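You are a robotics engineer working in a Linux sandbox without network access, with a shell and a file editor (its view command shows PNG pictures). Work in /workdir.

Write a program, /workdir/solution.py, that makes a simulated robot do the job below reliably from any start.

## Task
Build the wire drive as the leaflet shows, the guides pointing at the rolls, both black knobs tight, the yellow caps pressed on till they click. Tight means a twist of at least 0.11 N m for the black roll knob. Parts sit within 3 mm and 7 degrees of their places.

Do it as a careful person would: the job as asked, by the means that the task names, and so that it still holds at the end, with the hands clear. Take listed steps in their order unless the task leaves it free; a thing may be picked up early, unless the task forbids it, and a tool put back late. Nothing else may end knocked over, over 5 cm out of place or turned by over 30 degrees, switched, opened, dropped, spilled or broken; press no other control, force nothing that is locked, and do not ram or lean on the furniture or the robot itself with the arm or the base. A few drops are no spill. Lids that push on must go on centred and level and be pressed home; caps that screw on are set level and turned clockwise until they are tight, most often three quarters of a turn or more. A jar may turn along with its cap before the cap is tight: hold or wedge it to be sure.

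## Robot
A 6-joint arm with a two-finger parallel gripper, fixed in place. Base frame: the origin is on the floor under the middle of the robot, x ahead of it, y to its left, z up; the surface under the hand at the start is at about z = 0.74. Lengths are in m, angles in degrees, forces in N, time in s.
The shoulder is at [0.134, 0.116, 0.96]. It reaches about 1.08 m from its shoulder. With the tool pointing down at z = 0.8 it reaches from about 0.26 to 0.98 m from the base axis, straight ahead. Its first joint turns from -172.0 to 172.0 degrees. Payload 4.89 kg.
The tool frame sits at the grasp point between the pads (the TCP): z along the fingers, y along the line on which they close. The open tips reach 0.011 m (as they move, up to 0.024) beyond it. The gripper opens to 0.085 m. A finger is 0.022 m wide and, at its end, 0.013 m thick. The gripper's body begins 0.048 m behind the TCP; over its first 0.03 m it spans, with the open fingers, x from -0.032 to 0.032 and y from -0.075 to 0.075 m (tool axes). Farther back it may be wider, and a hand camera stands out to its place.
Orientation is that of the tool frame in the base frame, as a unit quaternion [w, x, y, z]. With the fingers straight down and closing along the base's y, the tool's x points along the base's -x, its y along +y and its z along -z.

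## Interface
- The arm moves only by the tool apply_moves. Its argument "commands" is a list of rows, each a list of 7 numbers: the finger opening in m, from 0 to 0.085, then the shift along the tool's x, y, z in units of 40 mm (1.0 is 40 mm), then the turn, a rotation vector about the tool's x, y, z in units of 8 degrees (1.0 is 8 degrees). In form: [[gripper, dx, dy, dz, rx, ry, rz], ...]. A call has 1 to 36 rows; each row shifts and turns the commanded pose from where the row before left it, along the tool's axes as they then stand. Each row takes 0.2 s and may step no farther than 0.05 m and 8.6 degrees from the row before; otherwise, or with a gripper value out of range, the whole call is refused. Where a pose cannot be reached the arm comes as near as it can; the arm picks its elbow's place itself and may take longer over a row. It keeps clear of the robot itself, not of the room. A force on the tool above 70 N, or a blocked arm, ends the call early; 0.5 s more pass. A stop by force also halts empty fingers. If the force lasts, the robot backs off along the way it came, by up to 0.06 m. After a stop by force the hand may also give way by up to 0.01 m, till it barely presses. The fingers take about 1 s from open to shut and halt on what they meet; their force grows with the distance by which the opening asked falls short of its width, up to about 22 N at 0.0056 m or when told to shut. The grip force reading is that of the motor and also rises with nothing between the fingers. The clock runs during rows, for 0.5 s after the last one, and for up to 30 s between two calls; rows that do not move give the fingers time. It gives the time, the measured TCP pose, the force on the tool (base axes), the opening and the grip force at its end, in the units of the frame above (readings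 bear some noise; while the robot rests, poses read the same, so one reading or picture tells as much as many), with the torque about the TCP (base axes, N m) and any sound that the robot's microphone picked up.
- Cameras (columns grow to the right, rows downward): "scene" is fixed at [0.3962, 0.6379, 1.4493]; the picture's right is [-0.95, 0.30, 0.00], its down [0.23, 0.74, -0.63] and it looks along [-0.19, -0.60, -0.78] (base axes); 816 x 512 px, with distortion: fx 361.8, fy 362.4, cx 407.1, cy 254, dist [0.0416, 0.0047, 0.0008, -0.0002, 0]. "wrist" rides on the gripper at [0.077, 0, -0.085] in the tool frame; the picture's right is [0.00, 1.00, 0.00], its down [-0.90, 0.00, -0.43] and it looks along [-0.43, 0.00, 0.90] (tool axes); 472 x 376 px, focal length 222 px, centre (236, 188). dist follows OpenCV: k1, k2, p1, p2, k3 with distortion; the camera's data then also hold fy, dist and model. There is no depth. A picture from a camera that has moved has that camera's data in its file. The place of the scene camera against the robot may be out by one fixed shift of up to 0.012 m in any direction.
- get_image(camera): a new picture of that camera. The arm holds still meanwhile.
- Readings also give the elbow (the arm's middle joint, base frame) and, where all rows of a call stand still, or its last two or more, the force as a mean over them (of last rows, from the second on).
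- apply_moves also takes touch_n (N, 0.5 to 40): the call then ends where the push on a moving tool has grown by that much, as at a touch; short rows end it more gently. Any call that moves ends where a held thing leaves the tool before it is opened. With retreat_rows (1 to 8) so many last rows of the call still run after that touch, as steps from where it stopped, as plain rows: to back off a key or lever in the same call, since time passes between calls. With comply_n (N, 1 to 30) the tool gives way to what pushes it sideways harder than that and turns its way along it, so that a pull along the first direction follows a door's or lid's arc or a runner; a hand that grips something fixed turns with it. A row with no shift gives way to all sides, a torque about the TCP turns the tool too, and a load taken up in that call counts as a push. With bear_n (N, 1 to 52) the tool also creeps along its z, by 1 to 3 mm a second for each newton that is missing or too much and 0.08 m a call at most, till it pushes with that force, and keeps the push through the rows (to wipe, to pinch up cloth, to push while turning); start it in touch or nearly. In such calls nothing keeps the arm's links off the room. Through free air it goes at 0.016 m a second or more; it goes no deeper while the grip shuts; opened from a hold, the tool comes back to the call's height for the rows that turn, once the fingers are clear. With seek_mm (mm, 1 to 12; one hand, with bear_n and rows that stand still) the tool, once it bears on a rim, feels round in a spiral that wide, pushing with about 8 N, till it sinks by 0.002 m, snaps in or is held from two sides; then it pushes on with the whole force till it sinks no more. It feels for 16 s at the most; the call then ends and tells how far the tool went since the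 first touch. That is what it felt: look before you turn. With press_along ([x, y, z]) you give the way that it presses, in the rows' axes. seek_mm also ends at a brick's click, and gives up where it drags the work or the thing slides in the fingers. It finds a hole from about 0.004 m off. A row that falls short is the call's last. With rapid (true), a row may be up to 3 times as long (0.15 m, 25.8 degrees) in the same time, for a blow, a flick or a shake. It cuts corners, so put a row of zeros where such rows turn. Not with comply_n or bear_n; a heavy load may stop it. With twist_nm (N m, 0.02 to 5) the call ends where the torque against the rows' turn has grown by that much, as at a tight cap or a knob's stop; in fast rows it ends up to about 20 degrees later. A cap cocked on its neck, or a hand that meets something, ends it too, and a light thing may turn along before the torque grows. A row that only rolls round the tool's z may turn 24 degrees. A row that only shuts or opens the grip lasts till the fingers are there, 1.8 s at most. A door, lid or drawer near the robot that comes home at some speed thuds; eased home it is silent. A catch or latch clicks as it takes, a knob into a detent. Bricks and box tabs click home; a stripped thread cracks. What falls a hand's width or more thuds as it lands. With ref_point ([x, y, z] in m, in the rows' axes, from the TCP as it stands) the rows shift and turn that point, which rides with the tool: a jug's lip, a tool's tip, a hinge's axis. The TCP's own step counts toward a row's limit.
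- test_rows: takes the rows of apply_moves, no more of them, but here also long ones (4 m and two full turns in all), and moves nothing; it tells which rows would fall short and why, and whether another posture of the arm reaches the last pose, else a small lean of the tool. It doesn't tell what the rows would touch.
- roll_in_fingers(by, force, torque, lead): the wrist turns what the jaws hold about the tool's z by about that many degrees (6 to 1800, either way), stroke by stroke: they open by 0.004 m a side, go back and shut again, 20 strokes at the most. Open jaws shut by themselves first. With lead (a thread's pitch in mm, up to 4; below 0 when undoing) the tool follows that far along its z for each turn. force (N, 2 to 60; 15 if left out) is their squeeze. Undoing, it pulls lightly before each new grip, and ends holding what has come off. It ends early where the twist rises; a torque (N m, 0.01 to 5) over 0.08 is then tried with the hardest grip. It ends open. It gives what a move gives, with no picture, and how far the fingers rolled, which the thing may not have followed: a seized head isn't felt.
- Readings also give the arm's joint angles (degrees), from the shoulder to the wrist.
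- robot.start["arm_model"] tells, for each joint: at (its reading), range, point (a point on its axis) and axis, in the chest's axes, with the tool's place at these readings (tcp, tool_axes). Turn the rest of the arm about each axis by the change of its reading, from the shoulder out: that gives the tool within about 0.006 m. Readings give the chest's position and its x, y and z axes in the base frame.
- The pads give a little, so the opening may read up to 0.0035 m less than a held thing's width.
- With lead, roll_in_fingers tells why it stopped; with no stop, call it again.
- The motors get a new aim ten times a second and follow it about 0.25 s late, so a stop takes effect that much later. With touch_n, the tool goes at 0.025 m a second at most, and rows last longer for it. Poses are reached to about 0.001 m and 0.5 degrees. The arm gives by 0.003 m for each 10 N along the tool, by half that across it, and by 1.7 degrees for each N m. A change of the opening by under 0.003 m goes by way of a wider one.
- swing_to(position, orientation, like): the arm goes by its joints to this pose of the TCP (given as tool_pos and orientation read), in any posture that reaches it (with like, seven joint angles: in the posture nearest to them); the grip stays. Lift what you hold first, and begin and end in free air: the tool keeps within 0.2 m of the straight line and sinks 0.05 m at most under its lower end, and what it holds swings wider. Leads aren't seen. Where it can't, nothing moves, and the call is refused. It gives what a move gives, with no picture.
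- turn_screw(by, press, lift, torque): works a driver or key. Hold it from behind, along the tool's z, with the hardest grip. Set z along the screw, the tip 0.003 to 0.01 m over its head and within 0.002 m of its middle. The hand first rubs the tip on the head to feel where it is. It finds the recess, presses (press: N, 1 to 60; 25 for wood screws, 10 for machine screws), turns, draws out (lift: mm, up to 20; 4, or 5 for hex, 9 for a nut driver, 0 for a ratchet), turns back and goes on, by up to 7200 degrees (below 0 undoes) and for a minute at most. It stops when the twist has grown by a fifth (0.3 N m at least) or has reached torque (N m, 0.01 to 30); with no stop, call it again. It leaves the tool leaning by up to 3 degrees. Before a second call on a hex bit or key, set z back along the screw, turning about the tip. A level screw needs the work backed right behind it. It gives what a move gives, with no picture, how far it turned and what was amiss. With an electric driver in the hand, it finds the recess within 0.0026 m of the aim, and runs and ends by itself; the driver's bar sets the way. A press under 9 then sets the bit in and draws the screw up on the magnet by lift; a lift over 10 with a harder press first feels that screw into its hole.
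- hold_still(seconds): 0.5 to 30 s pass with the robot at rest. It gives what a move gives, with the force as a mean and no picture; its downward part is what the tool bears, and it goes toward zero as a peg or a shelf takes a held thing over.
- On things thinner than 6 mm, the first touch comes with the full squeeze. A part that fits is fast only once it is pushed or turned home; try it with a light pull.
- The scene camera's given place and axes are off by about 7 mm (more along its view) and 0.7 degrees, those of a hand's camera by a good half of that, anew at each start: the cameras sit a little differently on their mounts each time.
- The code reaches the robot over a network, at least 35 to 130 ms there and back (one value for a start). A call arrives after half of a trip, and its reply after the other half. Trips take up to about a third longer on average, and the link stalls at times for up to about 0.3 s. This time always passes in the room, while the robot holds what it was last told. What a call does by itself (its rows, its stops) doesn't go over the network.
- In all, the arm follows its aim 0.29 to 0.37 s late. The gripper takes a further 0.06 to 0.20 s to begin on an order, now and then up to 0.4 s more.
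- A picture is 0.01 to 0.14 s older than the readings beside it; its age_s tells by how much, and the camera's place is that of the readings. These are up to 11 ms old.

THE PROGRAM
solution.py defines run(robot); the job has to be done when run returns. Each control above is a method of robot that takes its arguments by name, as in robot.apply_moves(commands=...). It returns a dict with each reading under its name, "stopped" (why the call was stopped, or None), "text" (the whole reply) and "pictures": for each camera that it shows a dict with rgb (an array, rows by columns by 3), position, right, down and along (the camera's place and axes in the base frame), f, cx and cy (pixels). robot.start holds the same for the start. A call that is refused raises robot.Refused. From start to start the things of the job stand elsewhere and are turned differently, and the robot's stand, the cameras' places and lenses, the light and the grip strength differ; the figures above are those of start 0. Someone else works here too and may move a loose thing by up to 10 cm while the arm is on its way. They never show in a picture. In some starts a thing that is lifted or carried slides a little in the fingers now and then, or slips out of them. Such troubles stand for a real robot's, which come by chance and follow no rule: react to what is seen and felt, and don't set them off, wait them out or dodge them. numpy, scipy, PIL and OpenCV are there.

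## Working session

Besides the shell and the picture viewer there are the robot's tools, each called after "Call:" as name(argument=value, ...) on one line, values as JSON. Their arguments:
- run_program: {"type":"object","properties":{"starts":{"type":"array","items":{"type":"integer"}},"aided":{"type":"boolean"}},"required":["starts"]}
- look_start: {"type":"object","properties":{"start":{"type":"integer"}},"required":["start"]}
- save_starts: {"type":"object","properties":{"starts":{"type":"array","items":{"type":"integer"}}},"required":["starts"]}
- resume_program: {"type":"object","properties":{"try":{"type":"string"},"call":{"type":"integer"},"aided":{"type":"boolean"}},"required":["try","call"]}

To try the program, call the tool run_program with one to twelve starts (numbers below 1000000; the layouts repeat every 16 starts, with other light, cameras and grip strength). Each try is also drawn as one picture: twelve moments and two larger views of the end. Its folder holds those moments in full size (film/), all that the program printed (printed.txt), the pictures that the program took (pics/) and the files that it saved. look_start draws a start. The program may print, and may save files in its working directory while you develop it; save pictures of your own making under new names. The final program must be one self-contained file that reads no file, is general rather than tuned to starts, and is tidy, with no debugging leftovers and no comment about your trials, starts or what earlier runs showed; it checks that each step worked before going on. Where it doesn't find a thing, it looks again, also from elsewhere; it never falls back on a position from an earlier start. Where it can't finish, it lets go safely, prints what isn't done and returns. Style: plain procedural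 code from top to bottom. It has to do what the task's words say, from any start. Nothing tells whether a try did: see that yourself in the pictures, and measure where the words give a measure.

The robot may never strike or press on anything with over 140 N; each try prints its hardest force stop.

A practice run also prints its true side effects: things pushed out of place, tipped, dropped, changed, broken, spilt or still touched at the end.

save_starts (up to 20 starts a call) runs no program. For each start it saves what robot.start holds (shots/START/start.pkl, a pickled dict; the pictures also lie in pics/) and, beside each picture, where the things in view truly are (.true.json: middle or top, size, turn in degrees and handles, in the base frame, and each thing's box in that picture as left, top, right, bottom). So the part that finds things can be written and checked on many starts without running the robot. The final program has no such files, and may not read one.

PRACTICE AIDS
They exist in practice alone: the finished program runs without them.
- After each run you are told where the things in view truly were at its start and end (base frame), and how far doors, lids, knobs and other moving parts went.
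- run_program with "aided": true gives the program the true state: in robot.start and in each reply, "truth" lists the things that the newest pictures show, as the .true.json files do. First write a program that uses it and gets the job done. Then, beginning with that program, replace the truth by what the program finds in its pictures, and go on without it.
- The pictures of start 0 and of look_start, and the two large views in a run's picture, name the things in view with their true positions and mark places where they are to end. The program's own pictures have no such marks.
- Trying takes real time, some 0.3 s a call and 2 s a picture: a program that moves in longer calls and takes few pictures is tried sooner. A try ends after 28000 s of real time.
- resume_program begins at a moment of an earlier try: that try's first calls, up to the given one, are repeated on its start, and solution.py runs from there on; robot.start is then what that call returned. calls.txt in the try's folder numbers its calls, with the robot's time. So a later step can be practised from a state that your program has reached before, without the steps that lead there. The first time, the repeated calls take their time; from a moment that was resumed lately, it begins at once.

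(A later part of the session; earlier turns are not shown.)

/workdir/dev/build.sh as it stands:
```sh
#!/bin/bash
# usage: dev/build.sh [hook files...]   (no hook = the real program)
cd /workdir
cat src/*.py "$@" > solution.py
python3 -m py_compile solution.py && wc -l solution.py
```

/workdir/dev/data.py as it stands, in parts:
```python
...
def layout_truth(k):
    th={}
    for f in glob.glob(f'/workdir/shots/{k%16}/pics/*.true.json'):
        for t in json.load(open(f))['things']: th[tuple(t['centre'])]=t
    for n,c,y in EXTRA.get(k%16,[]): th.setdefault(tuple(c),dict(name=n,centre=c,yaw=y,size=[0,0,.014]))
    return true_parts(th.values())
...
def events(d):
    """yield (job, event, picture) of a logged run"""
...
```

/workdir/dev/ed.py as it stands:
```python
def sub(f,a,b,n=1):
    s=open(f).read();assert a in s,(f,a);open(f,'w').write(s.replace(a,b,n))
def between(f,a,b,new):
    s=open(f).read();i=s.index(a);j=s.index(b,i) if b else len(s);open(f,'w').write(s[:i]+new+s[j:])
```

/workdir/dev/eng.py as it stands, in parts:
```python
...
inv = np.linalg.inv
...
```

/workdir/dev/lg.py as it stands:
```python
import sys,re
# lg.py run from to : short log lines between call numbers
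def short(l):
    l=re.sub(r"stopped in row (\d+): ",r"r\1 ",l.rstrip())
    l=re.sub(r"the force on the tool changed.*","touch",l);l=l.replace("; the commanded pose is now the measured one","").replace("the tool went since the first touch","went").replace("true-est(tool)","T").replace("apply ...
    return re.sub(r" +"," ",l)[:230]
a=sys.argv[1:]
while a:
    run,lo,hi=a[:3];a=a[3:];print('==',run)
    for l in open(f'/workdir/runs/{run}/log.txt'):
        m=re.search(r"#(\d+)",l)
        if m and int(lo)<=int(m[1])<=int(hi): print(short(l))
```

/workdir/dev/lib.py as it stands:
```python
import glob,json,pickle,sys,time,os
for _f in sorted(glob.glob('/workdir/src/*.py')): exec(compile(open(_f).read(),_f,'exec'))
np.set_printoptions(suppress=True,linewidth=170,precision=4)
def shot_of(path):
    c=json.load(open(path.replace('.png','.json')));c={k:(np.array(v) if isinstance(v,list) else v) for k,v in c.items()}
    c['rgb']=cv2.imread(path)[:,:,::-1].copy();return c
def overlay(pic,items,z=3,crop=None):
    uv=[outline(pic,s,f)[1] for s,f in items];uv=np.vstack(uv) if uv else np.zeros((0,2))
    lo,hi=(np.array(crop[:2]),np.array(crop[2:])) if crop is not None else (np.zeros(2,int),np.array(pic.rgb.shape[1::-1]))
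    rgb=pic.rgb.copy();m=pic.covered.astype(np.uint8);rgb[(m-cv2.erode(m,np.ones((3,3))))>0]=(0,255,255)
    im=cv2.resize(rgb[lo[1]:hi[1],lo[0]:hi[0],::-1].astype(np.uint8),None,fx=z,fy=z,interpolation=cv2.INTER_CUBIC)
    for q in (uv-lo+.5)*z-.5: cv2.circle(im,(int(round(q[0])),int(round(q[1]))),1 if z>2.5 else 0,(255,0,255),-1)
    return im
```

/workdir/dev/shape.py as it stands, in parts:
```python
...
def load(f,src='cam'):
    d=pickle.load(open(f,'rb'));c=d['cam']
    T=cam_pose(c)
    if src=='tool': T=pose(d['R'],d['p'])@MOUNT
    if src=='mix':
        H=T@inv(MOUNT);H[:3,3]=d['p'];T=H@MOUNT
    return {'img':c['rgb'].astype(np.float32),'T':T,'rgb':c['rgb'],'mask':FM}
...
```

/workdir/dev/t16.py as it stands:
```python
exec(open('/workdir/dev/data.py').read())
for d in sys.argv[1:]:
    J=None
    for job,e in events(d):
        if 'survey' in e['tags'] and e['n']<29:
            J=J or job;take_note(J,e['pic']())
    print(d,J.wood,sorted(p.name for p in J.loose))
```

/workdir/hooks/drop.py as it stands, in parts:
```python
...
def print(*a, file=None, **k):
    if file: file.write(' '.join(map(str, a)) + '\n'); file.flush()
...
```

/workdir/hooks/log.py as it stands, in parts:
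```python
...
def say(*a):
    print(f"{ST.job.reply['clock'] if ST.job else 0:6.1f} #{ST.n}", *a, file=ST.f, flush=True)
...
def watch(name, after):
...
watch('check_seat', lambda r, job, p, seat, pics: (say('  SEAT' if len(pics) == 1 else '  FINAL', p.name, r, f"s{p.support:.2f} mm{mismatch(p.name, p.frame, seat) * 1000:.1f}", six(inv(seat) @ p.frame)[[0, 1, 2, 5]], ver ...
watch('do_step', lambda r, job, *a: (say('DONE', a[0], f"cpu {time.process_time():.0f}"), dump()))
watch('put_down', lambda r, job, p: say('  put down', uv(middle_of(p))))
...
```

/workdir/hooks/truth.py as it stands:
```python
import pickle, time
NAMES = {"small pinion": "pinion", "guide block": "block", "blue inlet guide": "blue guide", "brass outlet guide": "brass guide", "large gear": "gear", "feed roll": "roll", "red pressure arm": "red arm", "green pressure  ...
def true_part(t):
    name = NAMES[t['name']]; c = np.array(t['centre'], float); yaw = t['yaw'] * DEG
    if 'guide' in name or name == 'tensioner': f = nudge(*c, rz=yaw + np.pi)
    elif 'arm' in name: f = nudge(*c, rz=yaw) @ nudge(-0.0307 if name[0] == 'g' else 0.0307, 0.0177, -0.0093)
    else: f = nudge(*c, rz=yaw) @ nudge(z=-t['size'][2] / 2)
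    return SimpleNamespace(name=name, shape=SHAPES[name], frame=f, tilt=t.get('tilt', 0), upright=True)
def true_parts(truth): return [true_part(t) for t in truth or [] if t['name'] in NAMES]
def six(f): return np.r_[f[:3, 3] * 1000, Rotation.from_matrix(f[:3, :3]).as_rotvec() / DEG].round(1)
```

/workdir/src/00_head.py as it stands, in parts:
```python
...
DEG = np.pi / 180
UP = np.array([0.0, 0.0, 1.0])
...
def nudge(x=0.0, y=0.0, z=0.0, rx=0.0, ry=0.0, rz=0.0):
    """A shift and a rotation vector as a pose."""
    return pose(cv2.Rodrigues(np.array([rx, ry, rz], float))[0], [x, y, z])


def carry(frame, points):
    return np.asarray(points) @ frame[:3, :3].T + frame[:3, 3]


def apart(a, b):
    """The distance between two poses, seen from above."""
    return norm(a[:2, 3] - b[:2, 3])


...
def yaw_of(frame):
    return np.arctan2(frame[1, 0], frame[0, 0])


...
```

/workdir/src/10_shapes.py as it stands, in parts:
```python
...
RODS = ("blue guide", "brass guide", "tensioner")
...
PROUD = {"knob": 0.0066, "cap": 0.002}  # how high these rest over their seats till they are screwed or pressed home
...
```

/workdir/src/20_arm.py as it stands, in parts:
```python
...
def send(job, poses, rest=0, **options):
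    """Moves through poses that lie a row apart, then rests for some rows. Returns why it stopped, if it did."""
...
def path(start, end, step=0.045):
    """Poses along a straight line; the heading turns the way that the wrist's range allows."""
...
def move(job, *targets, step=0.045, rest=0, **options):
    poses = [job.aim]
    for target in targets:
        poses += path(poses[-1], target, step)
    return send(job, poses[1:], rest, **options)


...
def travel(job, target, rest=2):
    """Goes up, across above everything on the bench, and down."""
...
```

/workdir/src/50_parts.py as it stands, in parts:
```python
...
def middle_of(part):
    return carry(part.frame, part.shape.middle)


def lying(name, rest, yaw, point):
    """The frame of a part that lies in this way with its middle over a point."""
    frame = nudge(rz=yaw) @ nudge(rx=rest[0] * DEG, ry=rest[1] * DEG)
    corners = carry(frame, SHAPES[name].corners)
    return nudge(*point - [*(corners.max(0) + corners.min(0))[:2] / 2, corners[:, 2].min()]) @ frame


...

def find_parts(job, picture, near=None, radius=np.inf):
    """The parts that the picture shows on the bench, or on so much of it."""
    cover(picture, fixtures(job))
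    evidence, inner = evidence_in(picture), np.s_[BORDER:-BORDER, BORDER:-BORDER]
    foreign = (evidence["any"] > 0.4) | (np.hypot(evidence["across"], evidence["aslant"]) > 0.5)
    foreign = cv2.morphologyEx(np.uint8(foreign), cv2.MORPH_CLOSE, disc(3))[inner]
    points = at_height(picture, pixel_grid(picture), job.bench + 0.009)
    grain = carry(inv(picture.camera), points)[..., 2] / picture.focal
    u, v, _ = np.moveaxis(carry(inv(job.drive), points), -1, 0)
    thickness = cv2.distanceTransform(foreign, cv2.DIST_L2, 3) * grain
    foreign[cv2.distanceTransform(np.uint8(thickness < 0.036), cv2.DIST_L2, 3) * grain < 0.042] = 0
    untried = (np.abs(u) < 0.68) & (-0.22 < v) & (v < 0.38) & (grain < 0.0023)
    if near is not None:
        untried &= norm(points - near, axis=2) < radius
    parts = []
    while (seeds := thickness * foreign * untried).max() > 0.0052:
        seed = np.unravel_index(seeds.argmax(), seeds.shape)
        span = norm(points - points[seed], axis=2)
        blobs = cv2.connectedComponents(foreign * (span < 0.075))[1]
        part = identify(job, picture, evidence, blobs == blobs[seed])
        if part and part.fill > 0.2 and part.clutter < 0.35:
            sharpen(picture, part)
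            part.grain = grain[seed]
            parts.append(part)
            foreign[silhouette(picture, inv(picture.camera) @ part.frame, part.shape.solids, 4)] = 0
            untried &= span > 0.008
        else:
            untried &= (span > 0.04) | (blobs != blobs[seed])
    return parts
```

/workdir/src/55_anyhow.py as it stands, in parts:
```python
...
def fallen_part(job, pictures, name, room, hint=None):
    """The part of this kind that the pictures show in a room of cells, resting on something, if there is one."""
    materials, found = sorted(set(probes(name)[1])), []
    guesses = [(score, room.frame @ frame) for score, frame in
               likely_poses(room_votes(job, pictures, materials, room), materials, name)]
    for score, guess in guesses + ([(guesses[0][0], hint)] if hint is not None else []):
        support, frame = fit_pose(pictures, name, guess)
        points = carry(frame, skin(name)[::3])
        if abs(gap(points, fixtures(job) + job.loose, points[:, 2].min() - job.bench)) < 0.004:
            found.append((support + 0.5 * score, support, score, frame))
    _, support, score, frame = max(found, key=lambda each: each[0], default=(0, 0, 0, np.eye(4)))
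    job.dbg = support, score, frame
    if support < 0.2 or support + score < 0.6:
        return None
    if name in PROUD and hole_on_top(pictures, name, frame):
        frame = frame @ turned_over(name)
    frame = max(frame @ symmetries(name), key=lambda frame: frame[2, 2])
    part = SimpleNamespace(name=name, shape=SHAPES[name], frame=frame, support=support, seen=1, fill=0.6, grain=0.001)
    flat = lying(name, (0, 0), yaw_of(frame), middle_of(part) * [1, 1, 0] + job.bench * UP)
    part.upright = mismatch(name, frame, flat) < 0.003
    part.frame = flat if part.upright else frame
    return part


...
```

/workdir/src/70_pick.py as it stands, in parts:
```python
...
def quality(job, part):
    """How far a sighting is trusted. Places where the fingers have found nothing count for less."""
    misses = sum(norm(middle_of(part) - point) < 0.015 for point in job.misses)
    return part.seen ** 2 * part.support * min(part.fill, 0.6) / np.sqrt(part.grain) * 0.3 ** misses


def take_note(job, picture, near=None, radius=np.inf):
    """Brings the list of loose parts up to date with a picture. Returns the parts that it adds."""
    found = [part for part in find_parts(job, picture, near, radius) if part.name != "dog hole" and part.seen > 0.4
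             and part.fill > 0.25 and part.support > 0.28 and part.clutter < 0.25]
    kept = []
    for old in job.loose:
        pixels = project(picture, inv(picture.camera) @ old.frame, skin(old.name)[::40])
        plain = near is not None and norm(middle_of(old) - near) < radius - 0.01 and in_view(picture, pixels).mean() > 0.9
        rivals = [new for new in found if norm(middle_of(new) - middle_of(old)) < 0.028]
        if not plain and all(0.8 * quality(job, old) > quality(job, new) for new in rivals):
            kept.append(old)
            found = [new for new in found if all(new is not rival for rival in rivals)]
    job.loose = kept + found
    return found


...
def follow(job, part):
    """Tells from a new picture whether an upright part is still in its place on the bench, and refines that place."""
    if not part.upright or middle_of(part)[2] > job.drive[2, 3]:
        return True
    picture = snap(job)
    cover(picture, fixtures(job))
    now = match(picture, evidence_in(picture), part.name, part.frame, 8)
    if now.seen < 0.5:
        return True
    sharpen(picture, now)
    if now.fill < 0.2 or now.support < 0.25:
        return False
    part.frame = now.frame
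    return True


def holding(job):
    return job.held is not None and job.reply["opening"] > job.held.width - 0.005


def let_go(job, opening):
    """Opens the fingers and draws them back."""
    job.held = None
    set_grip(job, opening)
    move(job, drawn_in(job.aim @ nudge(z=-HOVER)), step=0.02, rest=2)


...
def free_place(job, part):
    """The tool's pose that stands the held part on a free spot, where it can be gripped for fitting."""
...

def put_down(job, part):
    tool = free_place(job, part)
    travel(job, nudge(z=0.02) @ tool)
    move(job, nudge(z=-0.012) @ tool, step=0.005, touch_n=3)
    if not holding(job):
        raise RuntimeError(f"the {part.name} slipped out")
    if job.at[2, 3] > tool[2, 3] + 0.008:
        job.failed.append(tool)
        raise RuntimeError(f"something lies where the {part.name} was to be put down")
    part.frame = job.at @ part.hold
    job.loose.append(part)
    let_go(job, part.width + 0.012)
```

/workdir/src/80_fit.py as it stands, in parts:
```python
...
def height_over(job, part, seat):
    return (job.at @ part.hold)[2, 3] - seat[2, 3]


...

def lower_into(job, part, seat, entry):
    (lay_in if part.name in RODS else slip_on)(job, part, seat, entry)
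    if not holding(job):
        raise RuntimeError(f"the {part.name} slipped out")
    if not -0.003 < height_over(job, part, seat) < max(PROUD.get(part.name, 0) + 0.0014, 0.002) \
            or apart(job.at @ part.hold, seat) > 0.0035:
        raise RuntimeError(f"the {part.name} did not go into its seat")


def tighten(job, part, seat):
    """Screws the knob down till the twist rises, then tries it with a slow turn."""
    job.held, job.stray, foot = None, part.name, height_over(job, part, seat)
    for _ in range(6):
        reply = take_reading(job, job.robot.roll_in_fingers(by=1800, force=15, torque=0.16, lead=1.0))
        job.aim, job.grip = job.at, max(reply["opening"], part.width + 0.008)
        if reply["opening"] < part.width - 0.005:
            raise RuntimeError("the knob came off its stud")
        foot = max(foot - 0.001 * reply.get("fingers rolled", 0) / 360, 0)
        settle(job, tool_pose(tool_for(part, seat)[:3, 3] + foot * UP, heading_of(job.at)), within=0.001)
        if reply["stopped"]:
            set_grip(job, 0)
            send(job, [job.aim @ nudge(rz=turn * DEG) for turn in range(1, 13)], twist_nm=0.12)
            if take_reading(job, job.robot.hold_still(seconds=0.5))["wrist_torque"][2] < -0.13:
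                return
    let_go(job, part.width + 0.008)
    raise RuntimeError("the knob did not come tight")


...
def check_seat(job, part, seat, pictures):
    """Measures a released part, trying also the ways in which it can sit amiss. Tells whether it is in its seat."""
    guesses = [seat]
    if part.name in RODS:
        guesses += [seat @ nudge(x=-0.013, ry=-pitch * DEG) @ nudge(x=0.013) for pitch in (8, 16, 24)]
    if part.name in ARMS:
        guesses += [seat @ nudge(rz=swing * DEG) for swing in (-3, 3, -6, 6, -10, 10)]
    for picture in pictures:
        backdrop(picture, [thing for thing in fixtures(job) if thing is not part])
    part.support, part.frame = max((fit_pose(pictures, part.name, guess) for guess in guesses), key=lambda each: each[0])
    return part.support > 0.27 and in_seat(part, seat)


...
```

```bash
cd /workdir && cat > /tmp/e.py <<'E'
exec(open('dev/ed.py').read())
sub('src/55_anyhow.py','''    flat = lying(name, (0, 0), yaw_of(frame), middle_of(part) * [1, 1, 0] + job.bench * UP)
''','''    flat = nudge(*middle_of(part)[:2], job.bench - part.shape.corners[:, 2].min(), rz=yaw_of(frame))
    flat = flat @ nudge(*-part.shape.middle[:2])
''')
sub('src/70_pick.py','''    if now.fill < 0.2 or now.support < 0.25:''','''    if now.fill < 0.15 or now.support < 0.12:''')
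between('src/70_pick.py','def put_down(job, part):',None,'''def put_down(job, part):
    """Stands the held part on the bench. If it touches too soon, something may lie there, so a second spot is taken."""
    for _ in range(2):
        tool = free_place(job, part)
        travel(job, nudge(z=0.025) @ tool)
        move(job, nudge(z=-0.012) @ tool, step=0.005, touch_n=3)
        if not holding(job):
            raise RuntimeError(f"the {part.name} slipped out")
        if job.at[2, 3] < tool[2, 3] + 0.008:
            break
        job.failed.append(tool)
        job.lost.add(part.name)
    part.frame = job.at @ part.hold
    job.loose.append(part)
    let_go(job, part.width + 0.012)
''')
sub('src/80_fit.py','for pitch in (8, 16, 24)]','for pitch in (14, 22)]')
sub('src/80_fit.py','''    if not -0.003 < height_over(job, part, seat) < max(PROUD.get(part.name, 0) + 0.0014, 0.002) \\
            or apart(job.at @ part.hold, seat) > 0.0035:
''','''    leeway = 0.0036 if part.name in RODS else max(PROUD.get(part.name, 0) + 0.0014, 0.002)
    if not -0.003 < height_over(job, part, seat) < leeway or apart(job.at @ part.hold, seat) > 0.0035:
''')
sub('src/70_pick.py','''             and part.fill > 0.25 and part.support > 0.28 and part.clutter < 0.25]''','''             and part.fill > 0.25 and part.support > (0.22 if part.fill > 0.45 else 0.28) and part.clutter < 0.25]''')
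E
python3 /tmp/e.py && OMP_NUM_THREADS=1 python3 dev/t16.py runs/020_* runs/019_* 2>&1 | python3 -c "
import sys,re
want=['block', 'blue guide', 'brass guide', 'cap', 'cap', 'gear', 'gear', 'green arm', 'knob', 'knob', 'pinion', 'red arm', 'roll', 'roll', 'tensioner', 'tensioner']
from collections import Counter
for l in sys.stdin:
    m=re.search(r\"\['.*\]\",l)
    if m: c=Counter(eval(m[0]));print(l.split()[0],'extra',dict(c-Counter(want)),'missing',dict(Counter(want)-c))
    else: print(l[:150].rstrip())
"; python3 dev/lg.py 020_start94 384 396 020_start91 62 100| cut -c1-220
```

```text
runs/020_start91 extra {} missing {}
runs/020_start92 extra {} missing {}
runs/020_start93 extra {'roll': 1} missing {}
runs/020_start94 extra {'tensioner': 1} missing {}
runs/020_start95 extra {'knob': 1, 'roll': 7} missing {}
runs/020_start96 extra {'roll': 1} missing {'block': 1}
runs/020_start97 extra {'roll': 1} missing {}
runs/020_start98 extra {'gear': 14, 'knob': 17} missing {}
runs/019_start80 extra {'roll': 2} missing {'block': 1}
runs/019_start81 extra {'gear': 1} missing {}
runs/019_start82 extra {'gear': 1} missing {}
runs/019_start83 extra {'pinion': 2} missing {}
runs/019_start85 extra {'cap': 1} missing {}
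runs/019_start86 extra {} missing {}
runs/019_start87 extra {'roll': 1} missing {}
runs/019_start88 extra {'roll': 1} missing {}
runs/019_start89 extra {} missing {}
runs/019_start90 extra {'roll': 1} missing {'tensioner': 1}
== 020_start94
 902.5 #387 hold slid 0.3 turned 0.3 s0.36 op24.9 T [ 0.9 -0.5 -0.3] dyaw 0 tilt=0
 907.6 #390 hold slid 0.1 turned 0.1 s0.34 op24.9 T [ 0.9 -0.6 -1.5] dyaw 0 tilt=0
 910.3 #393 {'touch_n': 4} uv [-31. -0. 63.] op 0.0249 F [-0.5, -0.7, -3.5] r2 touch
 911.4 #393 lowered [ 0.2 -0.5 6.4 -0.5 -0.4 -0.1]
 911.4 #394 roll_in_fingers {'by': 1800, 'force': 15, 'torque': 0.16, 'lead': 1.0} uv [-28. 4. 72.] op 0.0 F [0.0, -0.5, 0.4] fingers rolled: 120.0 | strokes: 2 | stopped: the grip shut on nothing
 931.7 #394 !! tighten the knob came off its stud
== 020_start91
 152.3 #62 hold slid 0.2 turned 0.1 s0.37 op15.0 T [-0.9 1.1 -0.4] dyaw 0 tilt=0
 160.6 #66 DROPPED pinion [ -8. -17.]
 160.6 #66 !! fit_part test drop
 201.4 #87 STRAY pinion True False [-16. -9. 14.] s0.47 sc0.96 lean91 T [ 0.8 1. -0.4] dyaw 0 tilt=90
 201.4 #87 grip FETCH lean91 t15 w29 o43 m-11
 229.0 #88 follow True T [ 1.2 0.1 -0.4] dyaw 0 tilt=90
 237.5 #94 hold slid 0.5 turned 0.2 s0.36 op27.4 T [ 1.1 -0.5 -0.6] dyaw 0 tilt=91
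 250.6 #98 {'touch_n': 3} uv [-282. 146. -49.] op 0.0274 F [0.4, 0.7, 0.9] r7 touch
 256.0 #100 put down [-261. 149. -55.]
```

```bash
cd /workdir && python3 dev/lg.py 020_start94 378 440 | cut -c1-250; grep -h "roll_in" runs/01[5-9]*/log.txt runs/020*/log.txt | sed -E 's/.*(fingers rolled.*)/\1/' | sed -E 's/[0-9.]+/N/g' | sort | uniq -c; grep -h -B1 "roll_in" runs/01[5-9]*/log.txt runs/020*/log.txt | grep lowered | sed -E 's/.*lowered//' | awk '{printf "%s ", $0} NR%3==0{print ""}'
```

```text
== 020_start94
 890.8 #379 inspect knob [313. 24.] f0.78 s0.47 c0.00 v1.00 q9.4 -> knob [312. 23.] f0.76 s0.55 c0.00 v1.00 q10.8 T [ 0.6 -0.2 -0.4] dyaw 0 tilt=0
 890.8 #379 grip final lean0 t0 w25 o39 m17
 894.1 #381 follow True T [ 0.9 -0.5 -0.4] dyaw 0 tilt=0
 902.5 #387 hold slid 0.3 turned 0.3 s0.36 op24.9 T [ 0.9 -0.5 -0.3] dyaw 0 tilt=0
 907.6 #390 hold slid 0.1 turned 0.1 s0.34 op24.9 T [ 0.9 -0.6 -1.5] dyaw 0 tilt=0
 910.3 #393 {'touch_n': 4} uv [-31. -0. 63.] op 0.0249 F [-0.5, -0.7, -3.5] r2 touch
 911.4 #393 lowered [ 0.2 -0.5 6.4 -0.5 -0.4 -0.1]
 911.4 #394 roll_in_fingers {'by': 1800, 'force': 15, 'torque': 0.16, 'lead': 1.0} uv [-28. 4. 72.] op 0.0 F [0.0, -0.5, 0.4] fingers rolled: 120.0 | strokes: 2 | stopped: the grip shut on nothing
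 931.7 #394 !! tighten the knob came off its stud
 954.2 #406 STRAY knob True False [-23. 32. 13.] s0.34 sc0.83 lean89 T [-0.3 -0.4 -0. ] dyaw 0 tilt=90
 954.2 #406 !! choose_grip the knob lies where it can't be gripped
1007.7 #418 STRAY knob True False [-23. 33. 13.] s0.34 sc0.85 lean86 T [-0.4 -0.9 -0.3] dyaw 0 tilt=90
1007.7 #418 !! choose_grip the knob lies where it can't be gripped
1061.1 #430 STRAY knob True False [-23. 33. 13.] s0.36 sc0.83 lean88 T [-0.4 -0.7 -0.3] dyaw 0 tilt=90
1061.1 #430 grip FETCH lean88 t-15 w26 o40 m-45
1096.1 #431 follow True T [-0.6 0.2 -0.6] dyaw 0 tilt=90
1101.7 #435 hold slid 0.3 turned 0.1 s0.29 op25.5 T [-1. -0.2 0. ] dyaw 0 tilt=90
1114.8 #439 {'touch_n': 3} uv [-213. 118. -34.] op 0.0255 F [0.5, 0.4, 1.6] r7 touch
     98 fingers rolled: N | strokes: N
      2 fingers rolled: N | strokes: N | stopped: the grip shut on nothing
      7 fingers rolled: N | strokes: N | stopped: the jaws are shut, and hold nothing
     66 fingers rolled: N | strokes: N | stopped: the twist at the wrist rose to the torque asked for
 [-0.2 -0.3  6.8 -0.2  0.7  0.2]  [ 0.3 -0.3  7.2  0.2  0.2  0.2]  [ 0.2  0.1  6.9 -0.1  0.2  0.1] 
 [ 0.3 -0.1  6.6 -0.1 -0.2 -0.2]  [-0.2 -0.1  6.8 -0.   0.1 -0.1]  [-0.1 -0.2  7.  -0.1  0.2 -0.1] 
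 [ 0.1  0.2  7.1  0.1  0.2 -0.2]  [ 0.5  0.   7.2 -0.  -0.  -0. ]  [-0.3  0.1  6.5  0.  -0.4 -0. ] 
 [-0.3 -0.2  6.3  0.1 -0.1 -0.1]  [ 0.1  0.1  6.8  0.1 -0.2  0. ]  [ 0.  -0.1  6.5 -0.2  0.1  0.1] 
 [ 0.3  0.1  6.8 -0.   0.3  0.2]  [-0.2  0.1  6.9 -0.1  0.3  0.1]  [ 0.2 -0.3  6.5 -0.1 -0.   0.1] 
 [ 0.4 -0.2  7.3  0.3 -0.1 -0.1]  [-0.6  0.1  7.1  0.2  0.4 -0.1]  [ 0.  -0.3  7.  -0.3  0.1 -0. ] 
 [-0.2 -0.4  7.3  0.2 -0.2  0.1]  [-0.1  0.2  6.8 -0.  -0.3  0. ]  [-0.4 -0.1  7.1  0.1  0.2 -0.1] 
 [ 0.1  0.1  6.6 -0.3 -0.1 -0.3]  [ 0.1 -0.   6.8 -0.4  0.2  0.1]  [-0.2  0.   6.7 -0.2  0.   0.1] 
 [-0.3 -0.1  7.  -0.7  0.1  0.1]  [-0.2  0.   6.8 -0.2  0.6  0. ]  [-0.2  0.3  6.7  0.7  0.1  0.3] 
 [-0.6 -0.1  6.9  0.5  0.6 -0.1]  [ 0.1  0.   7.   0.4 -0.1  0. ]  [-0.  -0.2  6.7 -0.5  0.  -0.3] 
 [-0.1  0.1  6.6  0.3  0.3  0.1]  [-0.2 -0.   7.3 -0.3  0.3  0.1]  [-0.4 -0.4  7.4 -0.2  0.4  0.1] 
 [ 0.2 -0.4  7.2 -0.4  0.   0.1]  [ 0.   0.1  6.9  0.1  0.  -0.1]  [-0.3  0.1  7.1 -0.1  0.3  0.2] 
 [ 0.1 -0.   6.7 -0.2 -0.1  0.1]  [-0.2 -0.1  6.8 -0.1  0.2  0.1]  [-0.  -0.2  6.8 -0.5 -0.2  0. ] 
 [-0.1  0.4  6.9 -0.1  0.2  0.2]  [-1.6  6.2  8.3  0.1  0.7 -1.2]  [-0.2 -0.1  6.8  0.1 -0.2 -0.2] 
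 [ 0.6 -0.1  6.9 -1.2 -1.5  1.4]  [-0.2 -0.3  6.9  0.   0.2 -0. ]  [-0.2 -0.1  6.7  0.4 -0.1 -0.1] 
 [ 0.2 -0.5  6.4 -0.5 -0.4 -0.1]  [-0.5  0.5  6.6  0.1  0.1 -0.1]  [-0.8 -0.2  6.7  0.1 -0.1 -0. ] 
 [ 0.3 -0.1  6.9  0.2 -0.   0.1]  [-0.3  0.1  6.9 -0.5  0.7  0. ]  [ 0.1 -0.5  7.3 -0.3  0.  -0. ] 
```

```bash
cd /workdir && grep -l "shut on nothing" runs/*/log.txt; grep -h -B6 -A1 "shut on nothing" runs/01[5-9]*/log.txt | sed -E 's/ +/ /g' | cut -c1-230; grep -E "DONE|GAVE" runs/020_start94/log.txt | head -12 | cut -c1-60; grep -h "roll_in" runs/020_start9[2356]/log.txt | sed -E 's/ +/ /g; s/\{.*\}//' | cut -c1-190
```

```text
runs/019_start88/log.txt
runs/020_start94/log.txt
 756.4 #357 hold slid 0.1 turned 0.2 s0.33 op23.7 true-est(tool) [-0.4 0.6 -1.2] dyaw 0 tilt=180
 758.0 #359 apply_moves {'touch_n': 4} uv [-33. 1. 65.] op 0.0237 F [0.1, -0.3, 1.5] stopped in row 2: the force on the tool changed by as much as was asked; the commanded pose now lies on the row's line, as far along as the tool 
 759.3 #360 apply_moves {'bear_n': 8, 'seek_mm': 3} uv [-36. -0. 64.] op 0.0237 F [-1.5, 2.1, 7.9] the tool went since the first touch: [0.0019, 0.0026, 0.0]
 776.7 #361 apply_moves {'bear_n': 8, 'seek_mm': 3} uv [-39. -0. 64.] op 0.0237 F [-4.0, 0.4, 8.7] the tool went since the first touch: [0.0017, 0.0025, 0.0]
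 793.8 #362 hold slid 0.3 turned 0.4 s0.28 op23.7 true-est(tool) [-0.2 0. -1.2] dyaw 0 tilt=180
 793.8 #362 lowered [-1.6 6.2 8.3 0.1 0.7 -1.2]
 793.8 #363 roll_in_fingers {'by': 1800, 'force': 15, 'torque': 0.16, 'lead': 1.0} uv [-37. 2. 62.] op 0.0 F [-0.2, -0.6, 0.5] fingers rolled: 120.0 | strokes: 2 | stopped: the grip shut on nothing
 822.1 #368 roll_in_fingers {'by': 1800, 'force': 15, 'torque': 0.16, 'lead': 1.0} uv [-32. 0. 63.] op 0.0 F [0.2, 0.3, -0.6] fingers rolled: 0.0 | strokes: 0 | stopped: the jaws are shut, and hold nothing
 337.5 #123 DONE block cpu 113
 535.3 #200 GAVE UP pinion the pinion could not be fitted
 635.8 #248 DONE gear cpu 187
 687.1 #272 DONE gear cpu 197
 729.2 #293 DONE roll cpu 200
 810.1 #335 DONE roll cpu 214
 844.6 #354 DONE blue guide cpu 216
 887.3 #377 DONE brass guide cpu 219
1359.6 #481 DONE knob cpu 398
1415.4 #508 DONE red arm cpu 404
1873.7 #675 DONE green arm cpu 548
1963.1 #719 DONE tensioner cpu 564
 847.4 #382 roll_in_fingers  uv [-31. 1. 62.] op 0.0376 F [0.0, 0.1, 0.2] fingers rolled: 1000.0 | strokes: 7
 914.1 #384 roll_in_fingers  uv [-31. 0. 58.] op 0.0376 F [0.5, -0.4, 0.4] fingers rolled: 910.0 | strokes: 6
 979.2 #386 roll_in_fingers  uv [-31. 0. 57.] op 0.0378 F [-1.4, 0.2, 0.2] fingers rolled: 231.0 | strokes: 4 | stopped: the twist at the wrist rose to the torque asked for
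 832.8 #363 roll_in_fingers  uv [-32. 1. 60.] op 0.0375 F [0.5, -0.2, -0.5] fingers rolled: 1010.0 | strokes: 7
 899.3 #365 roll_in_fingers  uv [-33. 1. 59.] op 0.0375 F [-0.5, -0.3, -0.4] fingers rolled: 900.0 | strokes: 6
 964.0 #367 roll_in_fingers  uv [-32. 1. 57.] op 0.0375 F [0.1, 0.1, -0.4] fingers rolled: 226.0 | strokes: 4 | stopped: the twist at the wrist rose to the torque asked for
1102.4 #463 roll_in_fingers  uv [-32. -1. 63.] op 0.0376 F [0.1, 0.7, -0.8] fingers rolled: 1030.0 | strokes: 7
1169.1 #466 roll_in_fingers  uv [-33. -1. 60.] op 0.0376 F [-0.2, -0.1, -0.4] fingers rolled: 900.0 | strokes: 6
1235.1 #470 roll_in_fingers  uv [-33. -2. 59.] op 0.0379 F [0.1, -1.0, 0.5] fingers rolled: 204.0 | strokes: 4 | stopped: the twist at the wrist rose to the torque asked for
1125.8 #437 roll_in_fingers  uv [-32. -2. 61.] op 0.0365 F [-1.0, -0.1, 0.5] fingers rolled: 1030.0 | strokes: 7
1194.6 #439 roll_in_fingers  uv [-33. -1. 60.] op 0.0376 F [-0.2, 1.1, 0.4] fingers rolled: 900.0 | strokes: 6
1261.5 #441 roll_in_fingers  uv [-33. -1. 57.] op 0.0372 F [0.2, 0.3, 0.5] fingers rolled: 229.0 | strokes: 4 | stopped: the twist at the wrist rose to the torque asked for
```

```bash
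cd /workdir && cat dev/sheet.py dev/crop.py; python3 dev/sheet.py runs/020_start94 390 396 398 400 402 404
```

```text
import sys,cv2,glob,pickle,numpy as np
# sheet.py run n n n ... (call numbers of the log); n:x,y crops 156x124 at 3x
tiles=[];run=None
for a in sys.argv[1:]:
    if not a[0].isdigit():
        run=a;ns=[e['n'] for e in pickle.load(open(run+'/ev.pkl','rb'))['ev']];fs=sorted(glob.glob(run+'/pics/*wrist.png'),key=lambda f:int(f.split('/')[-1].split('_')[0]))[1:];continue
    n=int(a.split(':')[0]);i=next(i for i,m in enumerate(ns) if m>=n);im=cv2.imread(fs[i])
    if ':' in a:
        x,y=map(int,a.split(':')[1].split(','));im=cv2.resize(im[max(y-62,0):y+63,max(x-78,0):x+79],(472,376),interpolation=cv2.INTER_CUBIC)
    cv2.putText(im,f"{run.split('start')[-1]} #{ns[i]}",(4,16),0,.55,(0,0,255),2);tiles.append(im)
n=min(4,len(tiles));tiles+=[tiles[0]*0]*(-len(tiles)%n)
cv2.imwrite('/workdir/v/a.png',np.vstack([np.hstack(tiles[i:i+n]) for i in range(0,len(tiles),n)]))
import sys
exec(open('/workdir/dev/data.py').read())
# crop.py run n:name ... : 3x crops round the true place of the named part (nearest to the picture's middle)
tiles=[]
for a in sys.argv[1:]:
    if ':' not in a: run='runs/'+a;continue
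    n,name=a.split(':');job,e=event(run,int(n));p=e['pic']()
    px=[project(p,inv(p.camera),np.array([t['centre']]))[0] for t in e['truth'] if NAMES.get(t['name'],'').startswith(name)]
    x,y=min(px,key=lambda q:norm(q-[236,188])).astype(int);x=int(np.clip(x,50,421));y=int(np.clip(y,50,325))
    im=cv2.resize(cv2.imread(e['file'])[y-50:y+50,x-50:x+50],(300,300),interpolation=cv2.INTER_CUBIC)
    cv2.putText(im,f"{job.k} #{e['n']}",(4,16),0,.55,(0,0,255),2);tiles.append(im)
n=min(6,len(tiles));tiles+=[tiles[0]*0]*(-len(tiles)%n)
cv2.imwrite('/workdir/v/a.png',np.vstack([np.hstack(tiles[i:i+n]) for i in range(0,len(tiles),n)]))
```

View /workdir/v/a.png

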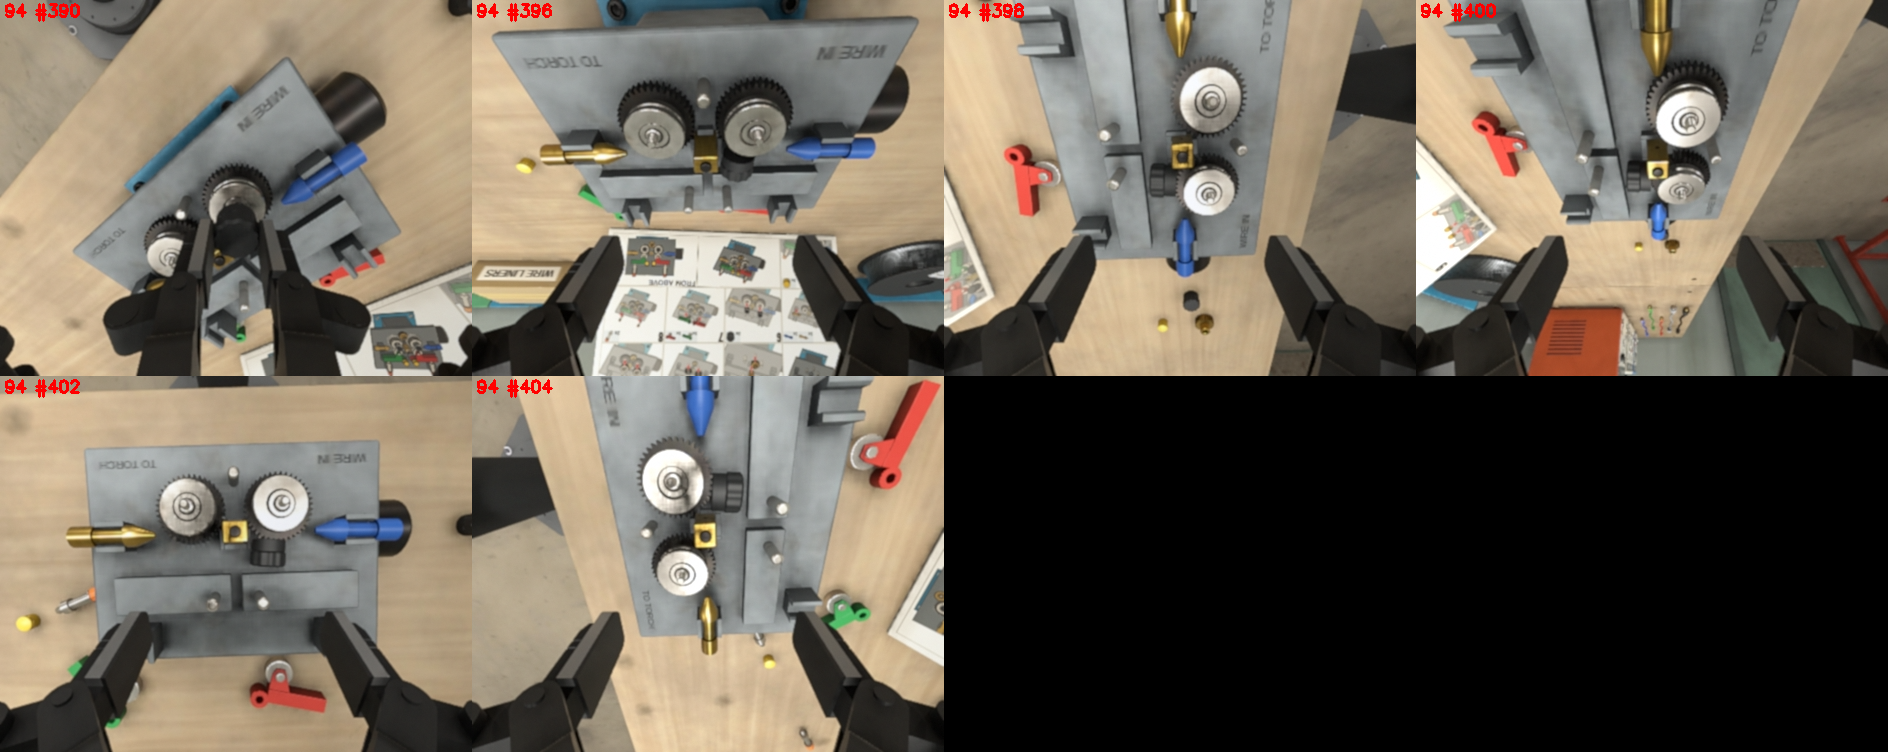

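```bash
cd /workdir && cat > dev/t23.py <<'E'
exec(open('/workdir/dev/data.py').read())
out=[]
for d in sys.argv[1:]:
    if not os.path.exists(d+'/ev.pkl'): continue
    D=pickle.load(open(d+'/ev.pkl','rb'))
    for e in D['ev']:
        if e['held'] and e['held'][0]=='knob' and 'bring_over' in e['tags']:
            h=e['held'][1];c=[t for t in e['truth'] if 'knob' in t['name']];t=min(c,key=lambda t:norm(np.array(t['centre'])-e['at'][:3,3]))
            tr=carry(inv(e['at']),t['centre'])*1000
            out.append(f"{d[-2:]}:{h[0,3]*1000:.1f}/{tr[0]:.1f},{tr[1]:.1f}")
print('  '.join(out))
E
python3 dev/t23.py runs/017_* runs/019_* runs/020_*
```

```text
49:-0.3/-0.1,1.1  49:0.3/0.5,0.9  51:0.7/1.0,-0.9  51:0.1/0.6,0.3  52:-0.1/1.0,-0.2  52:-0.4/0.6,-1.1  54:-0.3/-1.0,-0.3  54:-0.1/-0.8,0.0  55:0.4/-0.2,-0.8  55:-0.0/-0.4,-0.7  56:-0.9/-1.0,1.3  56:-0.5/-2.0,0.1  58:-0.2/0.9,0.5  58:0.1/-0.1,0.5  60:0.3/1.4,0.1  60:0.3/0.5,0.7  61:-0.3/-1.3,1.2  61:0.3/-0.6,-0.7  62:0.3/-0.8,-0.4  62:-0.3/0.1,-1.3  63:-0.2/1.1,-0.5  63:1.5/1.9,1.5  85:-0.4/0.4,-1.2  87:-0.4/-1.6,-0.9  88:-0.3/-0.0,1.3  88:0.0/-0.4,0.2  88:1.0/0.5,0.6  91:-0.2/-1.3,0.7  92:0.8/-0.8,-0.7  93:1.8/0.9,1.6  94:1.0/1.5,-0.5  94:-0.7/-0.6,-0.5  95:-0.1/0.5,-0.9  96:0.1/1.1,-0.7  97:0.2/-0.1,1.6  98:-0.4/-1.7,0.3
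```

```bash
cd /workdir && grep -h "survey (-0.33" runs/020_*/log.txt | sed -E 's/.*0\) ([0-9]+) .*/\1/' | tr '\n' ' '; cat > dev/t24.py <<'E'
exec(open('/workdir/dev/data.py').read())
for d in sys.argv[1:]:
    J=None
    for job,e in events(d):
        if 'survey' in e['tags'] and e['n']<29:
            J=J or job;take_note(J,e['pic']())
    T=layout_truth(J.k)
    print(d,J.wood.round(2),'true q min',min(quality(J,p) for p in J.loose if any(t.name==p.name and norm(middle_of(t)-middle_of(p))<.02 for t in T)).round(1),[f"{p.name} {(carry(inv(J.drive),middle_of(p))[:2]*1000).round()} f{p.fill:.2f} s{p.support:.2f} q{quality(J,p):.1f}" for p in sorted(J.loose,key=lambda p:-quality(J,p)) if not any(t.name==p.name and norm(middle_of(t)-middle_of(p))<.02 for t in T)][:6])
E
OMP_NUM_THREADS=1 python3 dev/t24.py runs/020_start9[4568] runs/019_start8[03] runs/019_start90; python3 dev/sheet.py runs/020_start98 18 20 26 28
```

```text
16 16 8 17 17 24 16 15 3 17 46 runs/020_start94 [ 5.22  0.12 -0.19] true q min 4.6 ['tensioner [-36. 205.] f0.32 s0.57 q0.9']
runs/020_start95 [ 5.25  0.15 -0.19] true q min 6.7 ['roll [494. 422.] f0.44 s0.40 q3.7', 'roll [494. 422.] f0.44 s0.40 q3.7', 'roll [494. 422.] f0.44 s0.38 q3.6', 'roll [362. 431.] f0.42 s0.38 q3.4', 'roll [497. 426.] f0.45 s0.35 q3.4', 'roll [497. 423.] f0.42 s0.35 q3.1']
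runs/020_start96 [ 5.04  0.14 -0.2 ] true q min 4.5 ['roll [ 71. 337.] f0.57 s0.22 q0.6']
runs/020_start98 [ 5.18  0.12 -0.2 ] true q min 3.8 ['knob [-90. 399.] f0.71 s0.39 q4.3', 'knob [-92. 401.] f0.70 s0.39 q4.1', 'knob [-92. 401.] f0.70 s0.38 q4.1', 'knob [-92. 401.] f0.70 s0.38 q4.1', 'knob [-90. 399.] f0.71 s0.37 q4.1', 'knob [-92. 401.] f0.70 s0.38 q4.1']
runs/019_start80 [ 4.94  0.21 -0.32] true q min 5.5 ['roll [ 77. 340.] f0.59 s0.49 q1.3', 'roll [-70. 350.] f0.53 s0.35 q0.9']
runs/019_start83 [ 5.1   0.15 -0.21] true q min 3.2 []
runs/019_start90 [ 5.33  0.14 -0.17] true q min 4.7 ['roll [358. 431.] f0.44 s0.30 q2.8']
```

View /workdir/v/a.png

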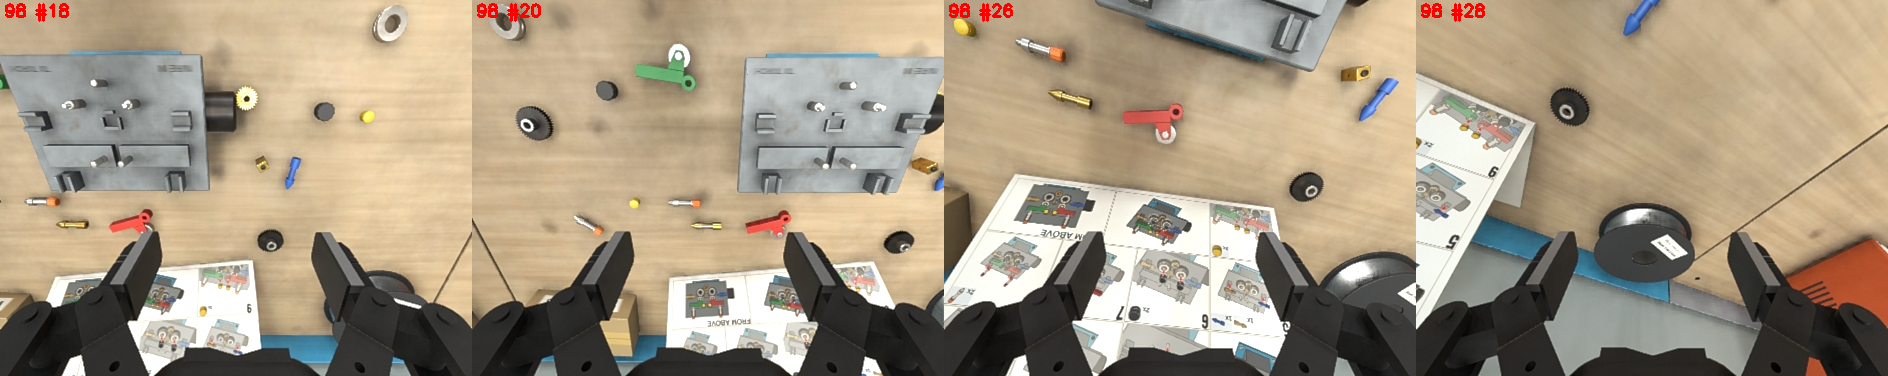

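```bash
cd /workdir && cat > /tmp/e.py <<'E'
exec(open('dev/ed.py').read())
sub('src/50_parts.py','''def find_parts(job, picture''','''def in_work_area(job, points):
    """Which points lie on the bench round the drive, short of the leaflet that stands behind it."""
    u, v, _ = np.moveaxis(carry(inv(job.drive), points), -1, 0)
    return (np.abs(u) < 0.68) & (-0.22 < v) & (v < np.where(np.abs(u) < 0.25, 0.335, 0.39))


def find_parts(job, picture''')
sub('src/50_parts.py','''    u, v, _ = np.moveaxis(carry(inv(job.drive), points), -1, 0)
    thickness''','''    thickness''')
sub('src/50_parts.py','''(np.abs(u) < 0.68) & (-0.22 < v) & (v < 0.38) & (grain < 0.0023)''','''in_work_area(job, points) & (grain < 0.0023)''')
sub('src/50_parts.py','''        if part and part.fill > 0.2 and part.clutter < 0.35:
''','''        new = part and all(norm(middle_of(part) - middle_of(other)) > 0.012 for other in parts)
        if new and part.fill > 0.2 and part.clutter < 0.35 and in_work_area(job, middle_of(part)):
''')
sub('src/80_fit.py','''def tighten(job, part, seat):
    """Screws the knob down till the twist rises, then tries it with a slow turn."""
    job.held, job.stray, foot''','''def start_thread(job, part, seat, entry):
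    """Turns the knob about its own axis, lightly pressed on, till a light pull shows that its thread has caught."""
    for _ in range(3):
        knob = job.at @ part.hold
        send(job, [knob @ nudge(rz=-turn * DEG) @ inv(part.hold) for turn in range(8, 121, 8)], bear_n=4)
        if move(job, nudge(z=0.005) @ job.aim, step=0.001, touch_n=7) and holding(job):
            return
        lower_into(job, part, seat, entry)
    raise RuntimeError("the knob's thread did not catch")


def tighten(job, part, seat):
    """Screws the knob down till the twist rises, then tries it with a slow turn."""
    job.held, job.stray, foot''')
sub('src/80_fit.py','''        lower_into(job, part, seat, entry)
    elif name in PROUD:''','''        lower_into(job, part, seat, entry)
        if name == "knob":
            start_thread(job, part, seat, entry)
    elif name in PROUD:''')
sub('hooks/log.py',"watch('do_step'","watch('start_thread', lambda r, job, p, seat, e: say('  thread', six(inv(seat) @ job.at @ p.hold)[:3]))\nwatch('do_step'")
E
python3 /tmp/e.py; cat > /tmp/t.py <<'E'
exec(open('/workdir/dev/data.py').read())
import itertools
best=[]
for d in sorted(glob.glob('runs/017_*')+glob.glob('runs/018_*')+glob.glob('runs/020_*')):
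    D=pickle.load(open(d+'/ev.pkl','rb'));k=int(d.split('start')[-1])
    best+=[(tuple((carry(inv(D['drive']),middle_of(p))[:2]*1000).round(-1)),k%16) for p in layout_truth(k)]
print(sorted(set(best),key=lambda x:-x[0][1])[:8]); print(len({k for _,k in best}))
E
python3 /tmp/t.py | sed 's/np.float64//g'; OMP_NUM_THREADS=1 python3 dev/t24.py runs/020_start9[4568] runs/019_start8[03] runs/019_start90; cat hooks/only.py
```

```text
[(((290.0), (280.0)), 8), (((410.0), (270.0)), 4), (((280.0), (260.0)), 11), (((130.0), (260.0)), 0), (((-210.0), (260.0)), 2), (((-220.0), (260.0)), 2), (((-140.0), (260.0)), 7), (((130.0), (250.0)), 0)]
14
runs/020_start94 [ 5.22  0.12 -0.19] true q min 4.6 ['tensioner [-36. 205.] f0.32 s0.57 q0.9']
runs/020_start95 [ 5.25  0.15 -0.19] true q min 6.7 ['roll [-286.  347.] f0.51 s0.44 q1.8']
runs/020_start96 [ 5.04  0.14 -0.2 ] true q min 4.5 []
runs/020_start98 [ 5.18  0.12 -0.2 ] true q min 3.8 []
runs/019_start80 [ 4.94  0.21 -0.32] true q min 5.5 []
runs/019_start83 [ 5.1   0.15 -0.21] true q min 5.3 []
runs/019_start90 [ 5.33  0.14 -0.17] true q min 4.7 []
STEPS = [s for s in STEPS if s[0] in RODS or 'arm' in s[0] or s[0] == 'block']
```

```bash
cd /workdir && dev/build.sh hooks/truth.py hooks/log.py
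```

```text
1746 solution.py
```

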